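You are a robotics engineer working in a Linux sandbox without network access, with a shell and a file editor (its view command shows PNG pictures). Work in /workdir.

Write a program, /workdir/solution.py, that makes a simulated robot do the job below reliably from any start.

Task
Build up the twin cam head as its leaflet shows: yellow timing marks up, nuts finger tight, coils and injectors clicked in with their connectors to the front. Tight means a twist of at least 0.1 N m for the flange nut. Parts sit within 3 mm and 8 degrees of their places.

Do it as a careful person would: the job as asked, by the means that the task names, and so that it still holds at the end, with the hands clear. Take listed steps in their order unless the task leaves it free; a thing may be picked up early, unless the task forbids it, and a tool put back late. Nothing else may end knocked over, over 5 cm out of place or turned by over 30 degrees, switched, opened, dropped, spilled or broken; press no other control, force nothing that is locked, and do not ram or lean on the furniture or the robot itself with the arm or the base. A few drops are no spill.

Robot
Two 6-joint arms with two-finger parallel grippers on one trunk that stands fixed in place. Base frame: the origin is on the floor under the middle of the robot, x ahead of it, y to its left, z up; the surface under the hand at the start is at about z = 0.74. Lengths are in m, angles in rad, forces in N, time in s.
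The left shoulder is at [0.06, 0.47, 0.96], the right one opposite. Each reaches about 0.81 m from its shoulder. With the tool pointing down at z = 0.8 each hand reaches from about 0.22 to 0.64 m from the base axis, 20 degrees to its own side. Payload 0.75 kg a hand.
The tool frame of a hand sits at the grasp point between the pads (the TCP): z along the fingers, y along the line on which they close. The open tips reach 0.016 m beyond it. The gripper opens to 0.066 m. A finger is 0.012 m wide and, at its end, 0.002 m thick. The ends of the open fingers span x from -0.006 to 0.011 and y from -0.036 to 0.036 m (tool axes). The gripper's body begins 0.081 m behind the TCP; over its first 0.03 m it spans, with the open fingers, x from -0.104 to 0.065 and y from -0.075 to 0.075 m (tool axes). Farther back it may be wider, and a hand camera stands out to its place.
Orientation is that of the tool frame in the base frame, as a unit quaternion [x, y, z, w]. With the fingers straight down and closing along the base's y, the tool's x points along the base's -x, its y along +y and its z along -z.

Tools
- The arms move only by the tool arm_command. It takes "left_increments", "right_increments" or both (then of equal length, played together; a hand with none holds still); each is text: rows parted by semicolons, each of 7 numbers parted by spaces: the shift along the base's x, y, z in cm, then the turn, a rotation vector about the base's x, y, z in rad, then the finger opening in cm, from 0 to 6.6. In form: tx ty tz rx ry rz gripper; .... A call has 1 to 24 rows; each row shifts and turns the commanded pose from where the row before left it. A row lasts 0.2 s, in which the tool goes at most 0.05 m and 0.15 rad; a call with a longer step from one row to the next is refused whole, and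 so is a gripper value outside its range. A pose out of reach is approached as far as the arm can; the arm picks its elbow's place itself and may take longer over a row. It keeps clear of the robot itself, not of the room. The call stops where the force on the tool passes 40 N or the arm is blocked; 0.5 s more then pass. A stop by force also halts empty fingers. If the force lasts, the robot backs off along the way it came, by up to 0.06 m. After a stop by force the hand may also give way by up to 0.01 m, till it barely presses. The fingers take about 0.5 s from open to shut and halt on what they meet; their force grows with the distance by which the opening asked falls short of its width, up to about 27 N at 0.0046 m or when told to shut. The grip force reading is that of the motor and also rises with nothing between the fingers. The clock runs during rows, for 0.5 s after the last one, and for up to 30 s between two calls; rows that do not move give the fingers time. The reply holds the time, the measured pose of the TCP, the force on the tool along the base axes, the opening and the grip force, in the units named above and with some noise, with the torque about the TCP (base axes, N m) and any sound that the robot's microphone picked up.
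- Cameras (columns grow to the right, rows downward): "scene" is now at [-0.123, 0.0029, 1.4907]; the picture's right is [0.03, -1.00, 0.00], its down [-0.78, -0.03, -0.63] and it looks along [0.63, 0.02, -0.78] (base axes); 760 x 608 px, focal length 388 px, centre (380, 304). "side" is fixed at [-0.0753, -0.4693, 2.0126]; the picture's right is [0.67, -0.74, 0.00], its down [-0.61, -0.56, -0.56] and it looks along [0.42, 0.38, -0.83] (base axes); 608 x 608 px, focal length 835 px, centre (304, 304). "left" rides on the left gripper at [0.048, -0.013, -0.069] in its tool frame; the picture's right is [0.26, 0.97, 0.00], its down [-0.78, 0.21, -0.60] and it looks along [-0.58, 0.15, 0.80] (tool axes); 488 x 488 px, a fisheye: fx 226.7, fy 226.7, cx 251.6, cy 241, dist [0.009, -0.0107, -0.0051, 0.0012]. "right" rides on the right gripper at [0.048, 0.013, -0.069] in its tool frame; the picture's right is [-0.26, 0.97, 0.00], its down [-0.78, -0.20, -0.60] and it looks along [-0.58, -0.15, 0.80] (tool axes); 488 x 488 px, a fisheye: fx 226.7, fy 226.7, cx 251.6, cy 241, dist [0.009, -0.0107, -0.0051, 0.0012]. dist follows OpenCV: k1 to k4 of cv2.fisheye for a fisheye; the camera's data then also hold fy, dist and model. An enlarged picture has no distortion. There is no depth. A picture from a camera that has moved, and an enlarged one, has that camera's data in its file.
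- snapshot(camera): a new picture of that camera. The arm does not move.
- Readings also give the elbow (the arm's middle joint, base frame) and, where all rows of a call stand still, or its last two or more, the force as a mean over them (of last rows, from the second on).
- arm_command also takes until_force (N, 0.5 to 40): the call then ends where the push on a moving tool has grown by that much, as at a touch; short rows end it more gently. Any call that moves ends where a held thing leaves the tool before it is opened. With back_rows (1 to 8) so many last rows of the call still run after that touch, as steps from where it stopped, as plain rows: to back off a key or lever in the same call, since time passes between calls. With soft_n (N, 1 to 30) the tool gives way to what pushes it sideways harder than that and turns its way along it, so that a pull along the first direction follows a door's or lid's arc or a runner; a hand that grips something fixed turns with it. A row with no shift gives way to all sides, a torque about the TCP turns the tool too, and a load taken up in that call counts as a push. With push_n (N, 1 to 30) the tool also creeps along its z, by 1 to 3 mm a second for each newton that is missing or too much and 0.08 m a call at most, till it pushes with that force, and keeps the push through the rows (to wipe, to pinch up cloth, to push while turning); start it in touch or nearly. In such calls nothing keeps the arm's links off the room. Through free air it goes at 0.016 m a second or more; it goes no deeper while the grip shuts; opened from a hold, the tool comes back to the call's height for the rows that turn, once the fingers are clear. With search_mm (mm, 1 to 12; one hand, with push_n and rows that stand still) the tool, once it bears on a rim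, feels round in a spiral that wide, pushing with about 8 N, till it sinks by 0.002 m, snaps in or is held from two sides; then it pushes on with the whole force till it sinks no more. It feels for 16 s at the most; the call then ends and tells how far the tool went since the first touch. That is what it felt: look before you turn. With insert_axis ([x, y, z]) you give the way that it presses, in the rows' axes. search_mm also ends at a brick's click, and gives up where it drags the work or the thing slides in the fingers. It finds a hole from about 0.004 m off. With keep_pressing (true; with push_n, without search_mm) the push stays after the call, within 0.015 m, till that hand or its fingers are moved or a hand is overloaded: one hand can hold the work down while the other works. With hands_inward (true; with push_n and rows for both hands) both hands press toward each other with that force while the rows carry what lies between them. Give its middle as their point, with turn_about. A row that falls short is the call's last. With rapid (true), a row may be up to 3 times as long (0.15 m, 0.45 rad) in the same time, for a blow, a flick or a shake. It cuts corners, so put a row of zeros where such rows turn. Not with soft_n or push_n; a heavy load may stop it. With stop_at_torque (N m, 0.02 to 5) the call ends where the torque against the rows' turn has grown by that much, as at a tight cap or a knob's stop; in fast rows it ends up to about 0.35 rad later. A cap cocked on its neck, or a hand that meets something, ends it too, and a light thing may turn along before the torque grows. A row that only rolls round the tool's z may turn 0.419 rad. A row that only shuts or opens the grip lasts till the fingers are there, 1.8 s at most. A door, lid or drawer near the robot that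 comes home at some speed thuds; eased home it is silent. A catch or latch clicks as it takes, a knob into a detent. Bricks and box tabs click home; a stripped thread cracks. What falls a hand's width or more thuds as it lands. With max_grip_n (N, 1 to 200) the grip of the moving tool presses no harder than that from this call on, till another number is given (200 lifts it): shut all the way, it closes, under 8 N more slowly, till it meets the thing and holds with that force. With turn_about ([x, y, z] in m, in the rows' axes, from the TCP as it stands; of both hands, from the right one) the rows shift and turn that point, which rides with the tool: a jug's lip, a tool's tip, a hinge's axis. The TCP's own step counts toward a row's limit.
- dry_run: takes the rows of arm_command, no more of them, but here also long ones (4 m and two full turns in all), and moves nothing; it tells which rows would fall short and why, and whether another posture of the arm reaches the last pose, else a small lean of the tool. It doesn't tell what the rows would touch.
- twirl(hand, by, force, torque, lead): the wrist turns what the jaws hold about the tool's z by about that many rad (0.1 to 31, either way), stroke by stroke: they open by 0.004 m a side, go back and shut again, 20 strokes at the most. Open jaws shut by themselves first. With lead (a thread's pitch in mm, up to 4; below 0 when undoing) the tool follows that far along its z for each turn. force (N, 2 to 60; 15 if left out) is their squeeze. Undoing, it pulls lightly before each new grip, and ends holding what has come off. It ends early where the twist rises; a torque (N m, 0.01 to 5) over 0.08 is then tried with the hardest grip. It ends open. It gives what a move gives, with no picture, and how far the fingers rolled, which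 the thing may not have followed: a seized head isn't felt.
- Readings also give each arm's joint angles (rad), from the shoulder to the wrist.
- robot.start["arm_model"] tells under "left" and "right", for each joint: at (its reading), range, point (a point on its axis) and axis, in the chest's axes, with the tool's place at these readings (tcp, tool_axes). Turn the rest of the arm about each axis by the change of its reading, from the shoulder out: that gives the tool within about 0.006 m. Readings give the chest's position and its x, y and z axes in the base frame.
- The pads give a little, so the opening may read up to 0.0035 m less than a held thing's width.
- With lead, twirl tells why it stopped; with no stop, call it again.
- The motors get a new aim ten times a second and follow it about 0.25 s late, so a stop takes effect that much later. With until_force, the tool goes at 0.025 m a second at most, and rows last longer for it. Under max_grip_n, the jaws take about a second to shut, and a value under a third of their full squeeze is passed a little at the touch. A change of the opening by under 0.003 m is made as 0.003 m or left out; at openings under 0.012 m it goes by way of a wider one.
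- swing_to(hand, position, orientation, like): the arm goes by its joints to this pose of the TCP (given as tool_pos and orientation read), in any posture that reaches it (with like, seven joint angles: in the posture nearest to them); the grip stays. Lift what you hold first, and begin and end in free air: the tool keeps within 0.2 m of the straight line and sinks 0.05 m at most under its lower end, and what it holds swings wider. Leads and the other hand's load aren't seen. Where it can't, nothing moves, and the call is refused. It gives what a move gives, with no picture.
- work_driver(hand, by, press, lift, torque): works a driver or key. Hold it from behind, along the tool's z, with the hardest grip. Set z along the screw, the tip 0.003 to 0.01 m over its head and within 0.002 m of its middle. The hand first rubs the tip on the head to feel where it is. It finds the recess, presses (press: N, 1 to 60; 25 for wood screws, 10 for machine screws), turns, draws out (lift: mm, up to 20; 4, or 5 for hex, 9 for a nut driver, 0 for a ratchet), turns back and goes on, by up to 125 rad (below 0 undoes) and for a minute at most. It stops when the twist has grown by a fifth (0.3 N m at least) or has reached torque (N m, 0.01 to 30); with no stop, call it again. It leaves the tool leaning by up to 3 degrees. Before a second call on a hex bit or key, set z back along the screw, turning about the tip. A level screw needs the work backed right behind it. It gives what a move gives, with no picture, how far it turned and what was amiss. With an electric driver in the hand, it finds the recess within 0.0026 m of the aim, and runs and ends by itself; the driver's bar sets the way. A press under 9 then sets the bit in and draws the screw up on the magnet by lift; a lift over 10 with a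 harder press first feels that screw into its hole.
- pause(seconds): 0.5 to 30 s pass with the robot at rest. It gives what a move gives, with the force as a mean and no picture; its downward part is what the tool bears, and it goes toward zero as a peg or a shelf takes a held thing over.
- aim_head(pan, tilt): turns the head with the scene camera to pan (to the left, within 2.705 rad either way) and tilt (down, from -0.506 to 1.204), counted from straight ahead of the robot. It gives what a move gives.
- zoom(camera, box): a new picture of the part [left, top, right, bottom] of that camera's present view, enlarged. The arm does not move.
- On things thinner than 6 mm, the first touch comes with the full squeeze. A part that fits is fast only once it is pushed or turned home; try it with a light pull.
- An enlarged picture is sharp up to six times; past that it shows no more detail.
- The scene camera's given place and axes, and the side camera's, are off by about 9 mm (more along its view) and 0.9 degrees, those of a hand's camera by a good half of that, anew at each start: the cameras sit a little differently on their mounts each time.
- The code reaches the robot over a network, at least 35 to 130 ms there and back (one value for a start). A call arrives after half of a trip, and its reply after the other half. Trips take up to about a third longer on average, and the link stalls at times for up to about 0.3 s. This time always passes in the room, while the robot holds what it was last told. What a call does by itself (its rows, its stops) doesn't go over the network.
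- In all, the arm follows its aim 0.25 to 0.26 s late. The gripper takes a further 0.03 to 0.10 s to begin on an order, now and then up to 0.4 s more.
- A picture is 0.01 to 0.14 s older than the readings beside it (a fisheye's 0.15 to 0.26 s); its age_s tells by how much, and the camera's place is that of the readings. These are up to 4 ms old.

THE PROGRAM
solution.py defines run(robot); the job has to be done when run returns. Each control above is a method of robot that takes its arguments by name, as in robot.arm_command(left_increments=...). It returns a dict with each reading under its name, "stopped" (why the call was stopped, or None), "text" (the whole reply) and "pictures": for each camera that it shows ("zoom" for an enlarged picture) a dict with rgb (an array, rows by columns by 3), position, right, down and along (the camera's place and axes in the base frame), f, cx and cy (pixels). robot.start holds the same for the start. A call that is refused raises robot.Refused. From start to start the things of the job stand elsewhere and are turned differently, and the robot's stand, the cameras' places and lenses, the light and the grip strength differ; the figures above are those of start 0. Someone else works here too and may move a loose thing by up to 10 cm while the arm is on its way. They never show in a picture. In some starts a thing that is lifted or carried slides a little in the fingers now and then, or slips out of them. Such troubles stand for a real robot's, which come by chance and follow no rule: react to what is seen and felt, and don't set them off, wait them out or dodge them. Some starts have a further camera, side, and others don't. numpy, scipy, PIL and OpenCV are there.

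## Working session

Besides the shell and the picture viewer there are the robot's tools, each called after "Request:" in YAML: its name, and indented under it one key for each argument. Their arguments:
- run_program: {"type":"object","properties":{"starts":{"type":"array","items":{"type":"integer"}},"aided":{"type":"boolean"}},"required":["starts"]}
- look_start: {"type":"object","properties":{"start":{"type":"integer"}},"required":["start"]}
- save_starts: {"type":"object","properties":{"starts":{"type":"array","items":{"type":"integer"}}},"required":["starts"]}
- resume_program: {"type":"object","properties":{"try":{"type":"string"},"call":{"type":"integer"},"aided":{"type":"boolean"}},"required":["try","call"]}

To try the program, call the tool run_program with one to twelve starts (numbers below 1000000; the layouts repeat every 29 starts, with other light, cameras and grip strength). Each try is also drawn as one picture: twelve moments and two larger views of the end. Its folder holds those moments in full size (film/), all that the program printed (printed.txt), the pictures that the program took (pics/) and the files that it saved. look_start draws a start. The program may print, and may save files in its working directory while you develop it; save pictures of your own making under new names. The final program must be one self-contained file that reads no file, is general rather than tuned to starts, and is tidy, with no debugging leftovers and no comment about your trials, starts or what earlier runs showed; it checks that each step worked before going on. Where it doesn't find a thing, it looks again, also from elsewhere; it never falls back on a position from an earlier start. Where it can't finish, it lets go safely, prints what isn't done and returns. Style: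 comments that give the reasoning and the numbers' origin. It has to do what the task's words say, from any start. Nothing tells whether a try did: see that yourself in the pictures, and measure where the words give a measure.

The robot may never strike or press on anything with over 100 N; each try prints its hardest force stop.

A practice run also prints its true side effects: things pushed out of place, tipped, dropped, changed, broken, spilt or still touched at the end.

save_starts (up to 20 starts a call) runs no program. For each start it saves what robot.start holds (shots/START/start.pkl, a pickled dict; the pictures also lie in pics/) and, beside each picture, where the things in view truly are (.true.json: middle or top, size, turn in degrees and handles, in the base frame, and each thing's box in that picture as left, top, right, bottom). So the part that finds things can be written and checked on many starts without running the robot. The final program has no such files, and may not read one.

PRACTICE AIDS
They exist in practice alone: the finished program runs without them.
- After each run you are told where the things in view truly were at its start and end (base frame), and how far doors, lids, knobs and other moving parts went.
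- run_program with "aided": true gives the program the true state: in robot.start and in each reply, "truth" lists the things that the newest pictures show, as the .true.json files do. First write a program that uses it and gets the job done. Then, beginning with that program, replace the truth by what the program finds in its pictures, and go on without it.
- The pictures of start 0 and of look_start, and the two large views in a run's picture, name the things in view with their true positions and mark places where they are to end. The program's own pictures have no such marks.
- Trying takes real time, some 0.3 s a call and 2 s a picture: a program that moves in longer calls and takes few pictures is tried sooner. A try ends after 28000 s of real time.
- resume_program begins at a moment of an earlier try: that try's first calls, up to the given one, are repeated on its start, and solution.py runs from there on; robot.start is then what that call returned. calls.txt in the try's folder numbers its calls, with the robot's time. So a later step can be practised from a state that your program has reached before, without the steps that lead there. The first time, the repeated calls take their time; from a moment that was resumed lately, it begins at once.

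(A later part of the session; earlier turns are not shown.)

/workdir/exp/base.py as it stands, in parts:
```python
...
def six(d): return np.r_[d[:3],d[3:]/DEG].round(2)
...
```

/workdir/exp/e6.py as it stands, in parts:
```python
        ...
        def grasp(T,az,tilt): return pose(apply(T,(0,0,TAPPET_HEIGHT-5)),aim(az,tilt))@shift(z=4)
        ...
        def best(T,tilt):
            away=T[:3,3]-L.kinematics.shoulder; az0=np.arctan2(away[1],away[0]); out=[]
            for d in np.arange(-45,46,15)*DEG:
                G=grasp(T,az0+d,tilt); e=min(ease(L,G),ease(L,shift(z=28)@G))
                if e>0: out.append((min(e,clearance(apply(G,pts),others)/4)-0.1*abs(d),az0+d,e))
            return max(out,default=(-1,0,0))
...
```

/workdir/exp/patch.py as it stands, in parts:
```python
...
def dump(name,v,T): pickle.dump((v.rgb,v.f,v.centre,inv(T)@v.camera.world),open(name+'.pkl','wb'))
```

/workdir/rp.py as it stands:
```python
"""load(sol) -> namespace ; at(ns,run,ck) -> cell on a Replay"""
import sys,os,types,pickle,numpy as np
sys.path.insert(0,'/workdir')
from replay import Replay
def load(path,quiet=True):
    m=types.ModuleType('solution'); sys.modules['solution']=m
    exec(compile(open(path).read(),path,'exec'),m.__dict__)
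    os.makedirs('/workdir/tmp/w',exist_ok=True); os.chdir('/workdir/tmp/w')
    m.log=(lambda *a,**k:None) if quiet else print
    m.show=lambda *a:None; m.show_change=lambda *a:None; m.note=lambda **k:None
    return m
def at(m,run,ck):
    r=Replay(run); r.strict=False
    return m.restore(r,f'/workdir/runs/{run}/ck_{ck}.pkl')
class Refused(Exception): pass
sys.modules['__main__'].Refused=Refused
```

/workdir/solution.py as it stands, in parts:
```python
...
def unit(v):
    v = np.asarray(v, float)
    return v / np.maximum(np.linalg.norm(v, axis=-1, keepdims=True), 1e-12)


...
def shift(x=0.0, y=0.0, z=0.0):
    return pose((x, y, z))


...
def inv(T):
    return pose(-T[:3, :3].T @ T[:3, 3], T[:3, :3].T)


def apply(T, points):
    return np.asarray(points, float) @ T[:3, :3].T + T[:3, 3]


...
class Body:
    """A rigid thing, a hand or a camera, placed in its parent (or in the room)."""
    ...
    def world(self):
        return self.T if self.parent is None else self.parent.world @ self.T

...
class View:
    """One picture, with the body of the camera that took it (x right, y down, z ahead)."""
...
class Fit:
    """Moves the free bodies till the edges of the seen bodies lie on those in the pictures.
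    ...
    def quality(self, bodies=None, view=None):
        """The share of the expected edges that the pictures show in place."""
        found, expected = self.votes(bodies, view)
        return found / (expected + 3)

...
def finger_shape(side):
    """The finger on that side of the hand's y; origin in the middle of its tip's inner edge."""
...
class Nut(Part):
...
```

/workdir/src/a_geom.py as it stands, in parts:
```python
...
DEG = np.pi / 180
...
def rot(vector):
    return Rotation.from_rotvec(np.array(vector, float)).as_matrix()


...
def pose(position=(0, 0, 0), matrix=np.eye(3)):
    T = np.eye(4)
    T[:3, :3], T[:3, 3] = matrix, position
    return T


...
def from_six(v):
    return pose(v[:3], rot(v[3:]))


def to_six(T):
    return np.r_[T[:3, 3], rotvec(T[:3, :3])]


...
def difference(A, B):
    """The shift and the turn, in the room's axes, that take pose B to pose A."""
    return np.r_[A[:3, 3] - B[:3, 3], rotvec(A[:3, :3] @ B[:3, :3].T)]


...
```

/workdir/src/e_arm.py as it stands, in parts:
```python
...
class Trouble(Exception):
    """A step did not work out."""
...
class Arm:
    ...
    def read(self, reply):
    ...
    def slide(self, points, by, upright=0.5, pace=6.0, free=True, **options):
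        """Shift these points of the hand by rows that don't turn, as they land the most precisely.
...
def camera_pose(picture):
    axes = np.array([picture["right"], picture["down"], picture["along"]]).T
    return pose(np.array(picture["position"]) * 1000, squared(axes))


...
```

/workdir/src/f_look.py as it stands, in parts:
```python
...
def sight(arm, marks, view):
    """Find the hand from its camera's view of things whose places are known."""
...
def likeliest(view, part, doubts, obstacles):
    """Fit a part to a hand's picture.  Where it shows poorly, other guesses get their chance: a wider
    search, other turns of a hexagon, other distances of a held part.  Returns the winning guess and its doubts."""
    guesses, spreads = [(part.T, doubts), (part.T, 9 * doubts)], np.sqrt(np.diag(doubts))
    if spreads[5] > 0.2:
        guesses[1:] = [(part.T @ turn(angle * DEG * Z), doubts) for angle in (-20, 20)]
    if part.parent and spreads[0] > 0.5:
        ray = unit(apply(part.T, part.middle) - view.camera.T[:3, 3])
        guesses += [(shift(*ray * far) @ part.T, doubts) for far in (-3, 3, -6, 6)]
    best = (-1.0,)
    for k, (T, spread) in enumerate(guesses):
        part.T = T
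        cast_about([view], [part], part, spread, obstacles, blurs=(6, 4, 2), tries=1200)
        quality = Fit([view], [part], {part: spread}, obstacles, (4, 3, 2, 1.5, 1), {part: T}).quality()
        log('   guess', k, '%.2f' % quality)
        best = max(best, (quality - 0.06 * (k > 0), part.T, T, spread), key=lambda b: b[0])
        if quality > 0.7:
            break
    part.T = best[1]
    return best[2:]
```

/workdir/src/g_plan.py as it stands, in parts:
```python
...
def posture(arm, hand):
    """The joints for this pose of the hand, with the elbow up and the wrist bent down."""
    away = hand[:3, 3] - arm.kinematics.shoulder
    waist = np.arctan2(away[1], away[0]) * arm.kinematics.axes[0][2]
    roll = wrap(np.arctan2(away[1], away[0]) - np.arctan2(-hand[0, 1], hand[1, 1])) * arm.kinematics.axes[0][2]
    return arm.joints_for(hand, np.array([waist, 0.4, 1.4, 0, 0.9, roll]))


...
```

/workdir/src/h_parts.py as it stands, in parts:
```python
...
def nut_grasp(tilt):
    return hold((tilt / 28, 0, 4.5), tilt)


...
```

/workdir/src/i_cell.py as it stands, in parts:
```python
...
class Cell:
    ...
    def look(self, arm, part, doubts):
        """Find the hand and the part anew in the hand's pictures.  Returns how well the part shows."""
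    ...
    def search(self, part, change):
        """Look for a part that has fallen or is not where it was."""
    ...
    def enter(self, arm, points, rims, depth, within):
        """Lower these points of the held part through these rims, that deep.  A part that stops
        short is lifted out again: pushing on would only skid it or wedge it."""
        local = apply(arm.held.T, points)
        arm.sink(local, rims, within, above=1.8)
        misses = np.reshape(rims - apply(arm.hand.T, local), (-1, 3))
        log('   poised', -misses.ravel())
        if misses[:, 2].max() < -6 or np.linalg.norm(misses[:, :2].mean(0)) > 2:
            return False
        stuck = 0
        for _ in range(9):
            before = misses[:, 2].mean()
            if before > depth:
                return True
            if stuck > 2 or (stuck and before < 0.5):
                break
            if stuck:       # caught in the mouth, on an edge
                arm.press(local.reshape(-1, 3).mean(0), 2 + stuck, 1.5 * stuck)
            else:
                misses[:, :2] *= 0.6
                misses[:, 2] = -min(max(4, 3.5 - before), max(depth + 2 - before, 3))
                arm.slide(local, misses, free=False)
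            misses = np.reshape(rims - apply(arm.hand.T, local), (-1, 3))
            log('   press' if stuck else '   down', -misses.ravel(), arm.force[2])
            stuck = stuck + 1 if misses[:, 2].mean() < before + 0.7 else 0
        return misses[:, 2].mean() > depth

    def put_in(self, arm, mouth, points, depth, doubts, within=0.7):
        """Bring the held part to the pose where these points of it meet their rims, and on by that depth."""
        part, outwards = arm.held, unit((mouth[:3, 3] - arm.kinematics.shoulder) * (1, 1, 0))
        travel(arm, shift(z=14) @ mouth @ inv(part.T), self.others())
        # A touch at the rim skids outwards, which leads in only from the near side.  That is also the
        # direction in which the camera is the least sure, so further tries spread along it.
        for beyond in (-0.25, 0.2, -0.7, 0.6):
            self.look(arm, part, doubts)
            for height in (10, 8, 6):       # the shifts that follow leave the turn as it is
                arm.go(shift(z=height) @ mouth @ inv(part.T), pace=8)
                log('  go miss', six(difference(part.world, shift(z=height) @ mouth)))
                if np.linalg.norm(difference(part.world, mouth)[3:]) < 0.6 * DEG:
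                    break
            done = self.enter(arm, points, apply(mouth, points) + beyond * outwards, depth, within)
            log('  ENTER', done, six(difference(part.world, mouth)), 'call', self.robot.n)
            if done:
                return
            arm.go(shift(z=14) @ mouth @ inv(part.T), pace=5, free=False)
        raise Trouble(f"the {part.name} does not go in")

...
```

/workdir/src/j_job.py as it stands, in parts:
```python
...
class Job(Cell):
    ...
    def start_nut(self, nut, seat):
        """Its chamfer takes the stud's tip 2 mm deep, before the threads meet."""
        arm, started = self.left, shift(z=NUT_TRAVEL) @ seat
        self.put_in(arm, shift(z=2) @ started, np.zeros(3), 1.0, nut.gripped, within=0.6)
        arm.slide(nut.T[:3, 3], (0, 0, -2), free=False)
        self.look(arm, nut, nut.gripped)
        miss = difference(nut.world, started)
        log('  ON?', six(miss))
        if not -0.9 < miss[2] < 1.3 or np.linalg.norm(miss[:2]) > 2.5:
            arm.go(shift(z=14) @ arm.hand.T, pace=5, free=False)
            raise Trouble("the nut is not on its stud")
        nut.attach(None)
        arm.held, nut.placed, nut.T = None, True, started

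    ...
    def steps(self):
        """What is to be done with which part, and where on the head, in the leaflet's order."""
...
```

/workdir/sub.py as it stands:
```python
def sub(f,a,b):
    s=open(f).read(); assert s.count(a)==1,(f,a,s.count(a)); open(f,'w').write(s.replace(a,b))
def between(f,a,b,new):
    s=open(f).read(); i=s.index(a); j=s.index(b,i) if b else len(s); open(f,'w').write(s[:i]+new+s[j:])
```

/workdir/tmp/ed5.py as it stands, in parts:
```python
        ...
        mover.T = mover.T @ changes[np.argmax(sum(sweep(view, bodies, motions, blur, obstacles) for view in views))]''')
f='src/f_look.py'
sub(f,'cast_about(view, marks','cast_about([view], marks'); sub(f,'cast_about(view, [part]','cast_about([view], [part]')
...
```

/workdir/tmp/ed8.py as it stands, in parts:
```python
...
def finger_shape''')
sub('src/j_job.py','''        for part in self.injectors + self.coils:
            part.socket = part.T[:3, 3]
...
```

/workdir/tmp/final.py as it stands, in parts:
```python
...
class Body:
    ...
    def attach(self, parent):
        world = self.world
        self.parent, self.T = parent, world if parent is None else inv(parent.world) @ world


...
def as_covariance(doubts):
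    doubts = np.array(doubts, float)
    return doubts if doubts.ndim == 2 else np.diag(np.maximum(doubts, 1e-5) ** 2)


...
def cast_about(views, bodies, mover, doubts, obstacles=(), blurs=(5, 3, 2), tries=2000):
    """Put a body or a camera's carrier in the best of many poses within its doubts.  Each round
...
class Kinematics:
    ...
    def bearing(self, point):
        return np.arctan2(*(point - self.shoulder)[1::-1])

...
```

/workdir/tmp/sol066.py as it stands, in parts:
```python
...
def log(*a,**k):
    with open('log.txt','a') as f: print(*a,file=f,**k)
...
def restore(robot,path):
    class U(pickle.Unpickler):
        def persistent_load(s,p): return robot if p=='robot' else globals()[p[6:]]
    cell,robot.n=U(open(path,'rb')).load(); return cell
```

```bash
cd /workdir && grep -n "class View" -A32 src/b_vision.py | head -60; grep -n "def nut_shape" -A14 src/c_shapes.py; sed -n 294,375p src/b_vision.py; grep -n "def grab\|def pick" src/i_cell.py
```

```text
116:class View:
117-    """One picture, with the body of the camera that took it (x right, y down, z ahead)."""
118-
119-    def __init__(self, picture, camera):
120-        self.camera = camera
121-        self.rgb = np.asarray(picture["rgb"])
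122-        self.f, self.centre = picture["f"], np.array([picture["cx"], picture["cy"]], float)
123-        self.dist = np.array(picture["dist"]) if picture.get("model") == "fisheye" else None
124-        self.size = np.array(self.rgb.shape[1::-1])
125-        self.fields = {}
126-
127-    @cached_property
128-    def smooth(self):
129-        return cv2.GaussianBlur(self.rgb.astype(np.float32), (0, 0), 0.7)
130-
131-    def field(self, blur):
132-        if blur not in self.fields:
133-            self.fields[blur] = edge_field(self.smooth, blur)
134-        return self.fields[blur]
135-
136-    def bent(self, angle):
137-        return angle * (1 + sum(k * angle ** (2 * i + 2) for i, k in enumerate(self.dist)))
138-
139-    def project(self, points):
140-        p = apply(inv(self.camera.world), points)
141-        if self.dist is None:
142-            flat = p[..., :2] / np.maximum(p[..., 2:], 1e-3)
143-        else:
144-            off = np.maximum(np.linalg.norm(p[..., :2], axis=-1, keepdims=True), 1e-9)
145-            flat = p[..., :2] / off * self.bent(np.minimum(np.arctan2(off, p[..., 2:]), 1.5))
146-        return self.centre + self.f * flat - 0.5    # the given centre counts from the picture's corner
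147-
148-    def rays(self, pixels):
136:def nut_shape():
137-    """Origin under the flange; two of its flats face along y."""
138-    s = Shape(1.8)
139-    ring, rise = polygon(1.7 * Z, NUT_FLATS / np.sqrt(3), 6), 11 * Z
140-    s.prism(ring, rise, edges=False)
141-    for corner in ring:
142-        s.line(corner, corner + rise)
143-    s.outline(polygon(12.9 * Z, 12 / np.sqrt(3), 6))       # the top, inside its chamfer
144-    for z in (0, NUT_HEIGHT):
145-        s.circle(z * Z, 4.75)
146-    s.rod(0.2 * Z, 1.35 * Z, 8.6, sides=False)
147-    return s.done()
148-
149-
150-def injector_shape():
                e.match(doubt)
            for _ in range(2 if free else 0):
                self.step(doubt)
        for e in self.edges:
            e.match(1.0)

    def step(self, doubt):
        bodies = list(self.free)
        normal = block_diag(*self.free.values())
        pull = normal @ np.concatenate([to_six(inv(b.T) @ self.ties[b]) for b in bodies])
        for e in self.edges:
            points, _ = edge_points(e.body, e.view, e.rows)
            pixels = e.view.project(points)
            slope = np.stack([np.sum((e.view.project(points + 0.05 * axis) - pixels) * e.across, 1) / 0.05
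                              for axis in np.eye(3)], 1)
            miss = np.sum((e.target - pixels) * e.across, 1)
            # An edge's points err together, hence a whole pixel of noise for each.
            weight = e.share * e.strength / (1 + (miss / (0.6 * doubt)) ** 2) / max(1.0, 0.5 * doubt) ** 2
            J = np.zeros((len(points), 6 * len(bodies)))
            for k, b in enumerate(bodies):
                sign = int(e.body.rides_on(b)) - int(e.view.camera.rides_on(b))
                if sign:
                    T = b.world
                    J[:, 6 * k:6 * k + 3] = sign * slope @ T[:3, :3]
                    J[:, 6 * k + 3:6 * k + 6] = sign * np.cross(points - T[:3, 3], slope) @ T[:3, :3]
            normal += J.T @ (J * weight[:, None])
            pull += J.T @ (weight * miss)
        covariance = np.linalg.inv(normal)
        change = covariance @ pull
        self.covariance = {b: covariance[6 * k:6 * k + 6, 6 * k:6 * k + 6] for k, b in enumerate(bodies)}
        for k, b in enumerate(bodies):
            b.T = b.T @ from_six(change[6 * k:6 * k + 6])

    def votes(self, bodies=None, view=None):
        chosen = [e.votes() for e in self.edges
                  if (bodies is None or e.body in bodies) and view in (None, e.view)]
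        return np.sum(chosen, 0) if chosen else np.zeros(2)

    def quality(self, bodies=None, view=None):
        """The share of the expected edges that the pictures show in place."""
        found, expected = self.votes(bodies, view)
        return found / (expected + 3)

    def likeness(self, crisp):
        """The quality, marked down where the pictures' edges run along the expected ones less well than `crisp`.
        Fine clutter, such as the leaflet's drawings, has an edge near every point, but in any direction."""
        agreed = sum(e.share @ np.sum(sample(e.view.field(1), e.pixels) * e.directions, 1) for e in self.edges)
        return self.quality() * np.clip(agreed / (self.votes()[1] + 3) / crisp, 0, 1) ** 3


def sweep(view, bodies, motions, blur, obstacles=()):
    """How well the picture shows the bodies after each of these small motions in the room."""
    edges = [e for e in (Edges(view, b, list(dict.fromkeys([*bodies, *obstacles]))) for b in bodies) if len(e.rows)]
    if not edges:
        return np.zeros(len(motions))
    for e in edges:
        e.place()
    points, wanted, share = (np.concatenate([getattr(e, name) for e in edges]) for name in ("points", "directions", "share"))
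    # 300 points spread evenly along the edges are plenty for a coarse score.
    chosen = np.searchsorted(np.cumsum(share), (np.arange(300) + 0.5) / 300 * share.sum())
    points, wanted = points[chosen], wanted[chosen]
    field, scores = view.field(blur), []
    for part in np.array_split(np.array(motions), len(motions) // 500 + 1):
        moved = points @ part[:, :3, :3].transpose(0, 2, 1) + part[:, None, :3, 3]
        scores.append(np.sum(sample(field, view.project(moved)) * wanted, 2).mean(1))
    return np.concatenate(scores)


def cast_about(views, bodies, mover, doubts, obstacles=(), blurs=(5, 3, 2), tries=2000):
    """Put a body or a camera's carrier in the best of many poses within its doubts.  Each round
    searches more narrowly round the winner of the last."""
    root = np.linalg.cholesky(as_covariance(doubts))
    random = np.random.default_rng(tries)
    for k, blur in enumerate(blurs):
        steps = random.normal(size=(tries >> k, 6)) @ root.T * 0.4 ** k
        steps[0] = 0
        changes = np.tile(np.eye(4), (len(steps), 1, 1))
        changes[:, :3, :3], changes[:, :3, 3] = rot(steps[:, 3:]), steps[:, :3]
        motions = mover.world @ changes @ inv(mover.world)
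        if views[0].camera.rides_on(mover):
            motions = np.linalg.inv(motions)
        mover.T = mover.T @ changes[np.argmax(sum(sweep(view, bodies, motions, blur, obstacles) for view in views))]
273:    def pick(self, arm, part, grasp, opening):
```

```bash
cd /workdir && sed -n 273,318p src/i_cell.py; cat > tmp/nd.py <<'E'
import sys,glob; sys.path.insert(0,'/workdir')
from rp import *
m=load('/workdir/solution.py'); np.set_printoptions(precision=1,suppress=True,linewidth=200)
def scan(view,nut,fingers,T0):
    out=[]
    ray=m.unit(m.apply(T0,nut.middle)-view.camera.world[:3,3])
    for far in (-6,-3,0,3,6):
        nut.T=m.shift(*ray*far)@T0
        q=m.Fit([view],[nut],{nut:(2,0.5,1,0.008,0.01,0.02)},fingers,(3,2,1.5,1,1),{nut:nut.T.copy()}).quality()
        out.append((q,(m.inv(T0)@nut.T)[0,3]))
    return out
if __name__=='__main__':
  rows=[]
  for p in sorted(glob.glob('/workdir/runs/076_*/d*_nut.pkl')):
    d=pickle.load(open(p,'rb'))
    if not d['held']: continue
    view=m.View(d['pic'],m.Body('c',d['cam'])); nut=m.Nut(); nut.T=T0=d['part']
    fingers=[m.Body('finger',T,m.finger_shape(s)) for T,s in zip(d['fingers'][:2],(-1,1))]
    out=scan(view,nut,fingers,T0); best=max(out)
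    R=(m.shift(595,125,740)@m.inv(d['head'])@T0)[:3,:3]; tr=R.T@d['truth'][0]
    tilt=np.degrees(np.arccos(-d['hand'][2,2]))
    rows.append((tilt,*tr,best[0],best[1],out[2][0],out[2][1]))
    if abs(tr[0])>1.5 or abs(best[1])>1.8: print(p[18:-8],'%.0f'%tilt,tr,' '.join('%.2f@%.1f'%o for o in out))
  rows=np.array(rows); print(len(rows)); print(rows.mean(0),rows.std(0)); print('free-truth',(rows[:,5]-rows[:,1]).mean(),(rows[:,5]-rows[:,1]).std())
E
python3 tmp/nd.py
```

```text
    def pick(self, arm, part, grasp, opening):
        """Take the part in this grasp and lift it clear, unless a close look shows that it lies otherwise."""
        self.mark(part, False)
        arm.opening, planned = opening, part.T @ grasp
        part.tried += (planned,)
        travel(arm, backed(planned, 28), self.others())
        if self.look(arm, part, part.doubts()) < 0.4 and not part.misses:       # after a miss, three views have just shown it
            raise Trouble(f"the {part.name} is not where it was")
        goal = part.T @ grasp
        if np.linalg.norm(difference(goal, planned) / np.repeat((8, 8 * DEG), 3)) > 1:
            part.tried = part.tried[:-1]
            return
        arm.go(backed(goal, 14), pace=8)
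        arm.sink(np.zeros(3), goal[:3, 3], 1.3, back=unit(backed(goal, 1)[:3, 3] - goal[:3, 3]), tries=7)
        log('  at', six(difference(arm.hand.T, goal)))
        if np.linalg.norm(difference(arm.hand.T, goal)[:3]) > max(3.5, part.widths[0] / 5 * (not part.ready)):
            self.let_go(arm, opening)
            raise Trouble(f"the fingers do not get to the {part.name}")
        arm.grip(0)
        log('  grip %.1f' % arm.width, six(difference(arm.hand.T, goal)), arm.reply[arm.side + '_grip_force'])
        if not min(part.widths) - 3.5 < arm.width < max(part.widths) + 1.5:     # the pads give up to 3.5 mm
            self.let_go(arm, opening)
            raise Trouble(f"the fingers missed the {part.name}")
        part.home, part.misses, part.tried = part.T, 0, ()
        part.attach(arm.hand)
        part.T[1, 3] -= apply(part.T, grasp[:3, 3])[1]      # the fingers centre what they hold
        arm.held = part
        if part.weight:
            arm.bear(part.weight)
        arm.go(shift(z=25) @ arm.hand.T, pace=8, free=False)
        log('  lifted', six(difference(arm.hand.T, goal)), arm.force, 't', arm.reply['t'], 'call', self.robot.n)

    def let_go(self, arm, opening, lengthwise=False):
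        """Open the fingers and draw them back: upwards, or along their length where something overhangs them."""
        part, arm.held = arm.held, None
        if part:
            if part.weight:
                arm.bear(0)
            part.attach(None)
        arm.grip(opening)
        arm.go(within_reach(arm, arm.hand.T @ shift(z=-55) if lengthwise else backed(arm.hand.T, 28)), pace=10)

    def set_down(self, arm, T):
        """Lower the held part to that pose on the bench, till it bears."""
        part = arm.held
        travel(arm, shift(z=14) @ T @ inv(part.T), self.others())
start27/d063 55 [-0.2  0.3  0.8] 0.54@-3.4 0.44@-1.9 0.54@0.2 0.49@3.2 0.49@4.2
73
[37.6 -0.3 -0.1 -0.1  0.8 -0.1  0.8 -0. ] [12.5  0.4  0.3  0.4  0.1  0.6  0.1  0.2]
free-truth 0.13609705939618283 0.7207119838035544
```

```bash
cd /workdir && grep -n "def zoom" -A12 src/e_arm.py; cat runs/073_start25/pics/848_zoom.json | tr -d ' \n' | cut -c1-400; echo; cat > tmp/nd2.py <<'E'
import json
from nd import *
import cv2
class R: pass
c=m.restore(R(),'/workdir/runs/076_start25/ck_s12.pkl'); a=c.left
def pic(n):
    p=glob.glob(f'/workdir/runs/073_start25/pics/{n}_*.png')[0]; d=json.load(open(p[:-3]+'json')); d['rgb']=cv2.imread(p)[...,::-1].copy(); return d
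foot=c.steps()[13][2][:3,3]-7.5*m.Z; seat=m.pose(foot,m.rot(a.kinematics.bearing(foot)*m.Z))
nut=c.steps()[13][1]; a.width=12.4
for s,f in zip((-1,1),a.fingers): f.T=m.shift(0,s*6.2,0)
for n,z in ((847,23.5),(855,7.5)):
    class Rb:
        def snapshot(s,**k): return dict(pictures=dict(left=pic(n)))
        def zoom(s,**k): return dict(pictures=dict(zoom=pic(n+1)))
    a.robot=Rb(); a.hand.T=m.shift(z=z)@seat@m.nut_grasp(34); a.q=m.posture(a,a.hand.T)
    nut.parent=a.hand; nut.T=m.inv(m.nut_grasp(34)); a.held=nut
    wide=m.View(pic(n),a.camera); wide.given=m.camera_pose(pic(n))
    a.calibration.doubt=lambda q: m.as_covariance([2,2,2,.02,.02,.02])
    fit=m.sight(a,c.marks,wide); print('sighted',fit and fit.quality(),m.six(m.difference(a.hand.T,m.shift(z=z)@seat@m.nut_grasp(34))))
    view=m.View(pic(n+1),m.Body('c',m.inv(m.camera_pose(pic(n)))@m.camera_pose(pic(n+1)),parent=a.camera))
    nut.attach(None); T0=nut.T
    m.cast_about([view],[nut],nut,m.as_covariance((.1,1,2,.01,.01,.02)),a.fingers,blurs=(6,4,2)); T1=nut.T; print(m.six(m.to_six(m.inv(T0)@T1)))
    ray=m.unit(m.apply(T0,nut.middle)-view.camera.world[:3,3])
    for far in (-6,-3,0,3,6):
        nut.T=m.shift(*ray*far)@T1
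        q=m.Fit([view],[nut],{nut:(2,0.5,1,0.008,0.01,0.02)},a.fingers,(3,2,1.5,1,1),{nut:nut.T.copy()}).quality()
        print(far,'%.2f'%q,m.six(m.to_six(m.inv(T0)@nut.T)),'from stud',nut.T[:3,3]-foot)
E
python3 tmp/nd2.py
```

```text
412:    def zoom(self, view, middle, span):
413-        return zoom(self.robot, self.side, view, middle, span)
414-
415-
416-def camera_pose(picture):
417-    axes = np.array([picture["right"], picture["down"], picture["along"]]).T
418-    return pose(np.array(picture["position"]) * 1000, squared(axes))
419-
420-
421:def zoom(robot, name, view, middle, span):
422-    """An enlarged picture, so many pixels of the view wide, round that pixel."""
423-    half = np.array([1, view.size[1] / view.size[0]]) * span / 2
424-    middle = np.clip(middle, half, view.size - half)
425-    box = [float(v) for v in np.r_[middle - half, middle + half]]
426-    return View(robot.zoom(camera=name, box=box)["pictures"]["zoom"], view.camera)
{"position":[0.4572,0.0707,0.9477],"right":[0.4962,0.8565,-0.1425],"down":[0.371,-0.0608,0.9267],"along":[0.785,-0.5127,-0.3479],"f":615.2,"cx":253.4,"cy":331.1,"age_s":0.151}

sighted 0.6828678126788781 [ 1.5  0.4 -0.2  1.5  1.   0.3]
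[ 0.1  0.7 -0.1 -0.9 -0.6 -3.2]
-6 0.69 [-5.5  0.2  2.5 -0.9 -0.8 -5.2] from stud [-2.4  4.5 26.2]
-3 0.68 [-5.3  0.2  2.5 -0.8 -0.8 -5. ] from stud [-2.3  4.4 26.1]
0 0.35 [ 0.7  0.8 -0.3 -1.2 -0.6 -3.8] from stud [ 2.4  0.6 23.1]
3 0.40 [ 1.7  0.9 -0.9 -1.2 -0.3 -3.6] from stud [ 3.2  0.  22.5]
6 0.47 [ 5.4  1.6 -2.5 -1.2 -0.6 -2.8] from stud [ 6.4 -1.9 20.8]
sighted 0.6829037346138955 [ 0.8 -2.5 -1.1  1.6  0.9  0.5]
[ 0.   0.5 -0.  -1.2 -0.5 -3.4]
-6 0.68 [-5.5  0.2  2.6 -1.1 -0.8 -5.5] from stud [-3.2  1.6  9.3]
-3 0.69 [-5.4  0.2  2.5 -1.1 -0.7 -5.2] from stud [-3.1  1.4  9.2]
0 0.36 [ 0.9  0.7 -0.5 -1.5 -0.4 -4. ] from stud [ 1.8 -2.5  6.1]
3 0.44 [ 1.7  0.8 -0.9 -1.4 -0.2 -3.8] from stud [ 2.4 -2.9  5.6]
6 0.48 [ 5.4  1.6 -2.5 -1.4 -0.5 -2.9] from stud [ 5.6 -4.8  4. ]
```

```bash
cd /workdir && grep -n "gripped" src/h_parts.py | cut -c1-170; python3 - <<'E'
import glob,re,numpy as np
Q=[];
for p in sorted(glob.glob('runs/0[567]*/log.txt')):
    if p[5:8]<'055': continue
    L=[l for l in open(p).read().split('\n') if 'guess' not in l and 'sighted' not in l]
    for i,l in enumerate(L[:-1]):
        m=re.search(r'look (\w+) marks (\S+) part (\S+) (\S+) \[([^\]]*)\]',l)
        if not m: continue
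        d=np.array(m.group(5).split(),float)
        if m.group(1)=='nut' and 'ON?' in L[i+1] and p[5:8]>='063': Q.append(float(m.group(3)))
        if 'lifted' in L[i-1] or ('put down' in L[i-1] and 'lifted' in L[i-2]):
            if np.linalg.norm(d[:3])>3.2 and (m.group(1) in('nut',) or float(m.group(3))>0.75): print(p[5:-8],m.group(1),m.group(3),d.round(1))
print(len(Q),np.sort(Q)[:20])
E
```

```text
30:    gripped = (1, 0.5, 1, 0.02, 0.04, 0.03)        # and in the fingers
36:    # leans at which it may be let go (all angles in degrees) and the heights at which it is then gripped.
38:    sides = 24              # from how many sides it can be gripped
120:    lying, gripped, plain = (1.5, 1.5, 0.3, 0.005, 0.005, 0.001), (1, 1, 1, 0.04, 0.04, 0.001), 0.55
139:    lying, gripped, plain = (2, 2, 1, 0.01, 0.08, 0.02), (1, 1, 1, 0.04, 0.04, 0.02), 0.55
167:    lying, gripped, plain = (2.5, 2.5, 0.5, 0.003, 0.003, 0.03), (1, 0.5, 1, 0.02, 0.04, 0.015), 0.7
190:    lying, gripped, plain = (2, 2, 0.3, 0.003, 0.003, 0.1), (0.3, 0.4, 1, 0.008, 0.005, 0.02), 0.55
197:    lying, gripped, crisp = (1.5, 1.5, 1, 0.02, 0.02, 0.05), (1, 0.5, 1, 0.03, 0.03, 0.03), 0.33
216:    lying, gripped = Injector.lying, Injector.gripped
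055_start40 coil 0.79 [ 0.6 -0.  -3.9  0.1 -1.7  0.2]
063_start58 nut 0.55 [ 0.7 -2.8 -8.1 -1.7  0.8 -3. ]
064_start30 nut 0.61 [-0.3 -0.1 -3.5 -0.1  0.1 -0.2]
065_start34 nut 0.43 [-1.6  0.4  2.9 -1.3 -1.2  4.1]
065_start88 bridge 0.88 [ 6.  -2.6 -1.1 -6.4 -0.2  0.6]
065_start88 injector 0.76 [-4.4  0.6 -2.9 -1.7 -8.5  8.8]
066_start90 nut 0.73 [ 0.6 -0.1  3.9 -0.1  0.3  0.2]
068_start128 injector 0.79 [-2.6  0.7 -4.2 -3.4 -4.5  5. ]
072_start18 injector 0.77 [-1.3 -0.2 -3.6 -0.1 -2.7  0.7]
263 [0.4  0.44 0.44 0.44 0.48 0.49 0.53 0.53 0.54 0.54 0.55 0.55 0.55 0.59
 0.59 0.6  0.6  0.62 0.62 0.62]
```

```bash
cd /workdir && nproc && cat > tmp/nd3.py <<'E'
from nd import *
from multiprocessing import Pool
SL=m.as_covariance((1,1,3,0.04,0.08,0.05))
def tryit(view,nut,T,sp,ob):
    nut.T=T; m.cast_about([view],[nut],nut,sp,ob,blurs=(6,4,2),tries=1200)
    return m.Fit([view],[nut],{nut:sp},ob,(4,3,2,1.5,1),{nut:T}).quality(),nut.T
def one(p):
    d=pickle.load(open(p,'rb'))
    if not d['held']: return []
    view=m.View(d['pic'],m.Body('c',d['cam'])); nut=m.Nut(); T0=d['part']; out=[]
    fingers=[m.Body('finger',T,m.finger_shape(s)) for T,s in zip(d['fingers'][:2],(-1,1))]
    rng=np.random.default_rng(abs(hash(p[-20:]))%1000)
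    for k in range(4):
        a=rng.uniform(0,6.28); r=rng.uniform(2.5,7)
        e=np.r_[r*np.cos(a),rng.normal(0,.5),r*np.sin(a),rng.normal(0,(0.02,0.07,0.03))]*(k>0)
        B=T0@m.shift(z=7)@m.from_six(e)@m.shift(z=-7); D=m.as_covariance(nut.gripped)
        ray=m.unit(m.apply(B,nut.middle)-view.camera.world[:3,3])
        res=[tryit(view,nut,B,D,fingers),tryit(view,nut,B,9*D,fingers)]+[tryit(view,nut,m.shift(*ray*f)@B,SL,fingers) for f in (0,-3,3,-6,6)]
        out.append((p[18:-8],k,[(q,m.to_six(m.inv(T0)@T),m.to_six(m.inv(B)@T)) for q,T in res]))
    return out
if __name__=='__main__':
    R=sum(Pool(4).map(one,sorted(glob.glob('/workdir/runs/07[6-9]_*/d*_nut.pkl'))),[]); pickle.dump(R,open('/workdir/tmp/nd3.pkl','wb'))
E
cat > tmp/nd4.py <<'E'
import pickle,numpy as np
np.set_printoptions(precision=1,suppress=True,linewidth=200)
R=pickle.load(open('/workdir/tmp/nd3.pkl','rb'))
def pick(res,n,h):
    best=None
    for k,r in enumerate(res[:n]):
        s=r[0]-(0 if k==0 else 0.06 if k==1 else h)
        if best is None or s>best[0]: best=(s,k,*r)
        if r[0]>0.7: break
    return best
for n,h in ((2,0),(7,0.06),(7,0.1),(7,0.15)):
    for slid in (0,1):
        P=[pick(r[2],n,h) for r in R if (r[1]>0)==slid]; E=np.array([np.linalg.norm(p[3][:3]) for p in P]); Q=np.array([p[2] for p in P])
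        M=np.array([np.linalg.norm(p[4][:3]) for p in P]); A=np.array([np.degrees(np.linalg.norm(p[4][3:5])) for p in P])
        fl=(M>2)|(A>3)
        print(n,h,'slid' if slid else 'still',len(E),'err>1.5',(E>1.5).sum(),'>2.5',(E>2.5).sum(),'flagged',fl.sum(),'unflagged err>2.5',((E>2.5)&~fl).sum(),Q[(E>2.5)&~fl].round(2).tolist()[:12])
print(sorted([(round(r[2][0][0],2),round(max(x[0] for x in r[2][2:])-r[2][0][0],2)) for r in R if r[1]==0])[:14].__repr__().replace('np.float64',''))
E
export OMP_NUM_THREADS=1 OPENBLAS_NUM_THREADS=1; time python3 tmp/nd3.py; python3 tmp/nd4.py
```

```text
2
2 0 still 73 err>1.5 0 >2.5 0 flagged 0 unflagged err>2.5 0 []
2 0 slid 219 err>1.5 103 >2.5 78 flagged 194 unflagged err>2.5 22 [0.53, 0.66, 0.57, 0.46, 0.56, 0.54, 0.59, 0.53, 0.48, 0.35, 0.45, 0.4]
7 0.06 still 73 err>1.5 1 >2.5 1 flagged 2 unflagged err>2.5 0 []
7 0.06 slid 219 err>1.5 24 >2.5 18 flagged 217 unflagged err>2.5 0 []
7 0.1 still 73 err>1.5 0 >2.5 0 flagged 1 unflagged err>2.5 0 []
7 0.1 slid 219 err>1.5 24 >2.5 17 flagged 215 unflagged err>2.5 2 [0.49, 0.62]
7 0.15 still 73 err>1.5 0 >2.5 0 flagged 1 unflagged err>2.5 0 []
7 0.15 slid 219 err>1.5 25 >2.5 17 flagged 213 unflagged err>2.5 4 [0.66, 0.57, 0.49, 0.62]
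[((0.52), (0.1)), ((0.56), (0.16)), ((0.6), (0.17)), ((0.61), (-0.06)), ((0.61), (0.04)), ((0.62), (0.03)), ((0.62), (0.1)), ((0.64), (0.06)), ((0.66), (-0.12)), ((0.66), (0.02)), ((0.67), (-0.07)), ((0.68), (-0.13)), ((0.69), (0.04)), ((0.69), (0.05))]
real	0m59.030s
user	1m53.082s
sys	0m1.705s
```

```bash
cd /workdir && python3 - <<'E'
import glob,re,numpy as np,pickle
np.set_printoptions(precision=1,suppress=True,linewidth=200)
A=[];B=[]
for p in sorted(glob.glob('runs/0[67]*/log.txt')):
    if p[5:8]<'063': continue
    L=[l for l in open(p).read().split('\n') if 'guess' not in l and 'sighted' not in l]
    for i,l in enumerate(L[:-1]):
        m=re.search(r'look nut marks (\S+) part (\S+) (\S+) \[([^\]]*)\]',l)
        if not m: continue
        d=np.array(m.group(4).split(),float); n=np.linalg.norm(d[:5]/(1,1,1,1.5,1.5))
        if 'ON?' in L[i+1]: B.append(n)
        elif 'go miss' in L[i+1]: A.append(n)
print(len(A),np.sort(A)[-20:]); print(len(B),np.sort(B)[-20:])
R=pickle.load(open('tmp/nd3.pkl','rb'))
import sys; sys.path.insert(0,'tmp')
def pick(res):
    best=None
    for k,r in enumerate(res):
        s=r[0]-0.06*(k>0)
        if best is None or s>best[0]: best=(s,k,*r)
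        if r[0]>0.7: break
    return best
P=[pick(r[2]) for r in R if r[1]>0]
print(np.sort([np.linalg.norm(p[4][:5]/(1,1,1,.026,.026)) for p in P if np.linalg.norm(p[3][:3])>2])[:12])
print(np.sort([np.linalg.norm(pick(r[2])[4][:5]/(1,1,1,.026,.026)) for r in R if r[1]==0])[-8:])
E
sed -n 20,45p src/h_parts.py; sed -n 318,345p src/i_cell.py
```

```text
299 [1.8 1.9 1.9 2.  2.  2.1 2.1 2.2 2.3 2.3 2.3 2.5 2.5 2.5 2.6 2.6 2.7 3.1 3.5 4.3]
263 [1.3 1.3 1.3 1.3 1.4 1.4 1.4 1.5 1.6 1.6 1.7 1.8 1.8 1.8 1.9 2.4 2.7 3.  3.7 3.8]
[2.5 3.6 3.7 4.1 4.1 5.2 5.2 5.4 5.8 5.8 6.1 6.3]
[0.4 0.5 0.5 1.3 1.4 1.6 3.5 5.1]
    """A loose thing, with the grasps (poses of the hand in its frame) to fetch it and to fit it."""

    turns = spins(1)        # those that leave it looking the same
    axis = Z                # about which it may roll when it lies on its side
    weight = 0.0            # in N, where the joints feel it
    height = 0.0            # of the middle of its top over its origin
    length = 0.0            # by which it reaches below its origin
    pitch = 0.0             # by which its y rises when it lies on the bench
    stage_yaw = 0.0         # how it is put down for the left hand
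    lying = (2, 2, 0.3, 0.003, 0.003, 0.05)        # doubts about its pose before it is picked up
    gripped = (1, 0.5, 1, 0.02, 0.04, 0.03)        # and in the fingers
    plain = 0.6             # the least share of its edges that shows when it is there
    crisp = 0.45            # and how well their directions then agree; less where they are short and close together
    stances = ()            # the poses in which it stands on the bench by itself
    fetch = []
    # For when it has fallen: the range of its axis' slopes, its rolls about that axis that look much alike, the
    # leans at which it may be let go (all angles in degrees) and the heights at which it is then gripped.
    slopes, rolls, leans, waists = (0, 90), spins(1), (0,), ()
    sides = 24              # from how many sides it can be gripped
    swerve = 360            # the range of turns on the bench in which it is then looked for
    narrow = 0              # the fingers' opening where there is little room
    placed = False          # whether it has been let go at its seat
    fallen = False          # whether it has dropped or toppled since it was last seen
    askew = False           # whether it rests otherwise than upright in its holder or on the bench
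    ready = False           # whether it was last taken in a grasp that will do at its seat
    misses, tried = 0, ()   # how often a hand has come for it in vain, and in which poses
        travel(arm, shift(z=14) @ T @ inv(part.T), self.others())
        self.look(arm, part, part.gripped)
        arm.go(shift(z=10) @ T @ inv(part.T), pace=8)
        stalls = 0
        for _ in range(9):
            height = part.world[2, 3] - T[2, 3]
            arm.slide(part.T[:3, 3], (0, 0, -np.clip(height - 3, 3, 6)), upright=1, free=False)
            log('   lower', six(difference(part.world, T)), arm.force[2])
            stalls = stalls + 1 if part.world[2, 3] - T[2, 3] > height - 0.8 else 0
            if stalls > (height > 4):       # higher up, one stall may be the joints' friction
                break
        if part.world[2, 3] - T[2, 3] > 9:      # the lowest thing, a nut, is 13 mm high
            self.things.append(Body("something", pose((*part.centre[:2], BENCH)), lump_shape()))
            raise Trouble(f"something is in the way of the {part.name}")

    def put_down(self, arm):
        """Put what the hand holds on the bench, as nearly upright as it can."""
        part = arm.held
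        if part.weight > 3:     # the shoulder can lift that much only nearer to itself
            arm.go(shift(x=min(0, 480 - part.centre[0]), z=10) @ arm.hand.T, pace=10)
        amiss, T = self.resting(arm, part, inv(part.T), self.free_spot(arm, part))
        if T is None:
            raise Trouble(f"there is no way to put the {part.name} down")
        log(' put down', part.name, '%.0f' % amiss, T[:3, 3], 'lean %.0f' % (lean_of(T) / DEG), 'tool', (T @ inv(part.T))[:3, 2])
        self.set_down(arm, T)
        T = pose((*part.world[:2, 3], T[2, 3]), T[:3, :3])
        self.let_go(arm, part.narrow if lean_of(T) > 0.3 else part.opening, lengthwise=bool(part.length))
        part.T, part.askew, part.fallen = T, False, lean_of(T) > 8 * DEG or bool(part.length)      # a tall one may topple
```

```bash
cd /workdir && python3 - <<'E'
from sub import *
sub('src/f_look.py','''    if part.parent and spreads[0] > 0.5:
        ray = unit(apply(part.T, part.middle) - view.camera.T[:3, 3])
        guesses += [(shift(*ray * far) @ part.T, doubts) for far in (-3, 3, -6, 6)]''','''    if part.parent and spreads[2] > 0.5:
        ray, slid = unit(apply(part.T, part.middle) - view.camera.T[:3, 3]), as_covariance(np.maximum(spreads, part.slid))
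        guesses += [(shift(*ray * far) @ part.T, slid) for far in (0, -3, 3, -6, 6)]''')
sub('src/h_parts.py','''        # and in the fingers
''','''        # and in the fingers
    slid = 0                # wider ones, for when it has slid there
    leeway = np.inf         # how far it may slide there and still be fitted
''')
sub('src/h_parts.py','''(0.3, 0.4, 1, 0.008, 0.005, 0.02), 0.55
''','''(0.3, 0.4, 1, 0.008, 0.005, 0.02), 0.55
    slid, leeway = (1, 1, 3, 0.04, 0.08, 0.05), 2.5
''')
sub('src/i_cell.py','''    def put_in(self, arm, mouth''','''    def check_grip(self, arm, doubts):
        """Find the held part anew.  If it has slid too far (1.5 degrees count as 1 mm), put it down for a fresh grasp."""
        part, before = arm.held, arm.held.T
        self.look(arm, part, doubts)
        if np.linalg.norm(to_six(inv(before) @ part.T)[:5] / (1, 1, 1, 1.5 * DEG, 1.5 * DEG)) > part.leeway:
            part.ready = False
            raise Trouble(f"the {part.name} has slid in the fingers")

    def put_in(self, arm, mouth''')
sub('src/i_cell.py','''put it down for a fresh grasp."""''','''it needs a fresh grasp."""''')
sub('src/i_cell.py','''            self.look(arm, part, doubts)
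            for height in (10, 8, 6):''','''            self.check_grip(arm, doubts)
            for height in (10, 8, 6):''')
sub('src/j_job.py','''        self.look(arm, nut, nut.gripped)
        miss =''','''        self.check_grip(arm, nut.gripped)
        miss =''')
sub('src/i_cell.py','''                arm.slide(local, misses, free=False)''','''                arm.slide(local, misses, free=False, pace=6 if depth > 2 else 2)        # a shallow way ends in a knock''')
E
grep -n "\.ready" src/*.py | cut -c1-160; grep -B16 -A3 "something is in" runs/076_start54/log.txt | grep -v "guess\|sighted" | cut -c1-150;  grep -B12 "something is in" runs/076_start24/log.txt | grep -v "guess\|sighted" | cut -c1-150
```

```text
src/i_cell.py:288:        if np.linalg.norm(difference(arm.hand.T, goal)[:3]) > max(3.5, part.widths[0] / 5 * (not part.ready)):
src/i_cell.py:359:                part.ready = True
src/i_cell.py:369:            part.ready = False
src/i_cell.py:408:            part.ready = False
src/j_job.py:294:                self.free_hands(keep=part if attempt % 2 and part.ready else None)
 righting camshaft right 21 60 8 merit 0.88 tool [ 0.5   0.26 -0.83] closing [-0.86 -0.   -0.52] at [ 3.38  3.81 -5.86] lean 1
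  [v034]  look camshaft marks 0.71 part 0.75 0.75 [ 0.16  0.79 -0.41 -0.09  1.72 -0.2 ] hand [-0.01 -0.21  0.1  -0.02 -0.03 -0.01]
  at [-0.61  0.4   0.66  0.    0.05 -0.31]
  grip 20.5 [-0.68  0.59  0.49  0.11  0.1  -0.36] 27.2
  lifted [-0.01  1.59 23.8   0.36  2.76 -0.29] [-10.1  -3.6  -7.5] t 707.9 call 398
 put down camshaft 19 [280.56  58.46 759.93] lean 4 tool [ 0.35  0.46 -0.82]
  [v035]  look camshaft marks 0.71 part 0.69 0.69 [ 0.08  0.01  0.27 -0.14 -0.42 -0.36] hand [ 0.34  0.03 -0.2  -0.01 -0.05  0.03]
   SHORT
   lower [ 1.53 -0.05 10.81  0.9  -0.38 -0.8 ] -3.0
   SHORT
   lower [ 1.53  0.03 10.82  0.91 -0.39 -0.78] -2.6
TROUBLE something is in the way of the camshaft ('v036', array([286.,  72., 778.]), [(array([285.,  77., 771.]), 5, -71.0), (array([550., 129., 850.])
===== fit_camshaft [ 45.  -0. 110.] attempt 1 t 735.1 call 409
 put down camshaft 27 [341.42  79.18 759.93] lean 4 tool [-0.04  0.57 -0.82]
  [v037]  look camshaft marks None part 0.62 0.62 [-0.42 -0.45  0.5  -3.91 -0.15 -2.35] hand [0. 0. 0. 0. 0. 0.]
   lower [ 3.27  3.95 10.93  1.7  -0.68 -0.7 ] 3.1
   lower [ 4.24  6.2  11.02  0.99 -0.24 -0.22] 2.6
TROUBLE something is in the way of the camshaft ('v038', array([349.,  98., 778.]), [(array([347., 101., 770.]), 2, -33.0), (array([550., 129., 850.])
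===== fit_camshaft [ 45.  -0. 110.] attempt 2 t 750.1 call 418
 put down camshaft 9 [419.44 -81.54 759.93] lean 4 tool [ 0.57  0.21 -0.79]
  [v032]  look camshaft marks 0.72 part 0.69 0.69 [ 0.38 -0.09  0.05 -0.3   0.93 -0.33] hand [ 0.08  0.02 -0.16 -0.01 -0.04 -0.  ]
   SHORT
   SHORT
   lower [ 5.83  0.45 18.25 -0.02  1.06 -1.09] 0.8
   SHORT
   lower [ 5.83  0.45 18.25 -0.02  1.06 -1.09] 1.6
TROUBLE something is in the way of the camshaft ('v033', array([292.,   1., 786.]), [(array([292.,   6., 778.]), 4, -91.0), (array([550., 130., 850.])
```

```bash
cd /workdir && for f in runs/06[78]_*/log.txt runs/076_*/log.txt; do echo -n "$(echo $f | sed 's/.*start//; s/.log.txt//'):$(grep -c 'put down camshaft' $f) "; done; echo; awk '/===== fit_camshaft \[ 45/{n++} n==1' runs/076_start54/log.txt | grep -v "guess\|sighted\|seam" | cut -c1-150 | head -36; sed -n 345,375p src/i_cell.py
```

```text
117:2 120:2 121:2 122:2 123:2 124:2 125:2 126:2 127:2 128:3 129:2 130:2 145:2 146:2 147:2 148:2 149:2 150:2 16:4 24:4 25:3 26:3 27:2 51:2 54:5 57:2 76:2 
===== fit_camshaft [ 45.  -0. 110.] attempt 0 t 684.9 call 384
 grasp camshaft left merit 0.90 tool [ 0.64  0.   -0.77] [ 4.5   2.   -5.36]
 grasp camshaft left merit -1.08 tool [ 0.64  0.   -0.77] [ 4.5   2.   -5.36]
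 grasp camshaft right merit -0.69 tool [ 0.58  0.14 -0.8 ] [ 4.07  2.99 -5.61]
 righting camshaft right 21 60 8 merit 0.88 tool [ 0.5   0.26 -0.83] closing [-0.86 -0.   -0.52] at [ 3.38  3.81 -5.86] lean 1
  [v034]  look camshaft marks 0.71 part 0.75 0.75 [ 0.16  0.79 -0.41 -0.09  1.72 -0.2 ] hand [-0.01 -0.21  0.1  -0.02 -0.03 -0.01]
  at [-0.61  0.4   0.66  0.    0.05 -0.31]
  grip 20.5 [-0.68  0.59  0.49  0.11  0.1  -0.36] 27.2
  lifted [-0.01  1.59 23.8   0.36  2.76 -0.29] [-10.1  -3.6  -7.5] t 707.9 call 398
 put down camshaft 19 [280.56  58.46 759.93] lean 4 tool [ 0.35  0.46 -0.82]
  [v035]  look camshaft marks 0.71 part 0.69 0.69 [ 0.08  0.01  0.27 -0.14 -0.42 -0.36] hand [ 0.34  0.03 -0.2  -0.01 -0.05  0.03]
   SHORT
   lower [ 1.53 -0.05 10.81  0.9  -0.38 -0.8 ] -3.0
   SHORT
   lower [ 1.53  0.03 10.82  0.91 -0.39 -0.78] -2.6
TROUBLE something is in the way of the camshaft ('v036', array([286.,  72., 778.]), [(array([285.,  77., 771.]), 5, -71.0), (array([550., 129., 850.])
        part.T, part.askew, part.fallen = T, False, lean_of(T) > 8 * DEG or bool(part.length)      # a tall one may topple

    def take(self, part, places, grasps):
        """Get the part into the left hand, in a grasp that will also do at those places.  Where it can't, the
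        right hand fetches the part, or a hand puts it down in a better way."""
        enough = min(self.best_grasp(self.left, part, places, grasps)[1], 0.45) - 0.25     # some seats are tight in any grasp
        for moves in range(8):
            if part is self.left.held:
                return
            grasp, merit = self.best_grasp(self.left, part, [part.T, *places], grasps)
            least = 0.1 if moves or not part.fetch else 0.6     # rather than stretch for it, have it fetched
            if merit > enough and self.best_grasp(self.left, part, [part.T], grasps)[1] > least:
                part.T = self.best_turn(self.left, part, part.T, grasp)[0]
                self.park(self.right)
                part.ready = True
                self.pick(self.left, part, grasp, part.opening)
                continue
            spot = part.on_bench(turn(part.stage_yaw * Z) @ turn(part.pitch * X), self.free_spot(self.right, part))
            arm, (grasp, merit) = self.right, self.best_grasp(self.right, part, [part.T, spot], part.fetch)
            if merit > 0:
                part.T, opening = self.best_turn(arm, part, part.T, grasp)[0], part.opening
            else:
                arm, grasp, opening = self.righting_move(part)
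            self.park(self.right if arm is self.left else self.left)
            part.ready = False
            self.pick(arm, part, grasp, opening)
            if arm.held:
                self.put_down(arm)
                self.find(part)
        raise Trouble(f"no hand can get at the {part.name}")
```

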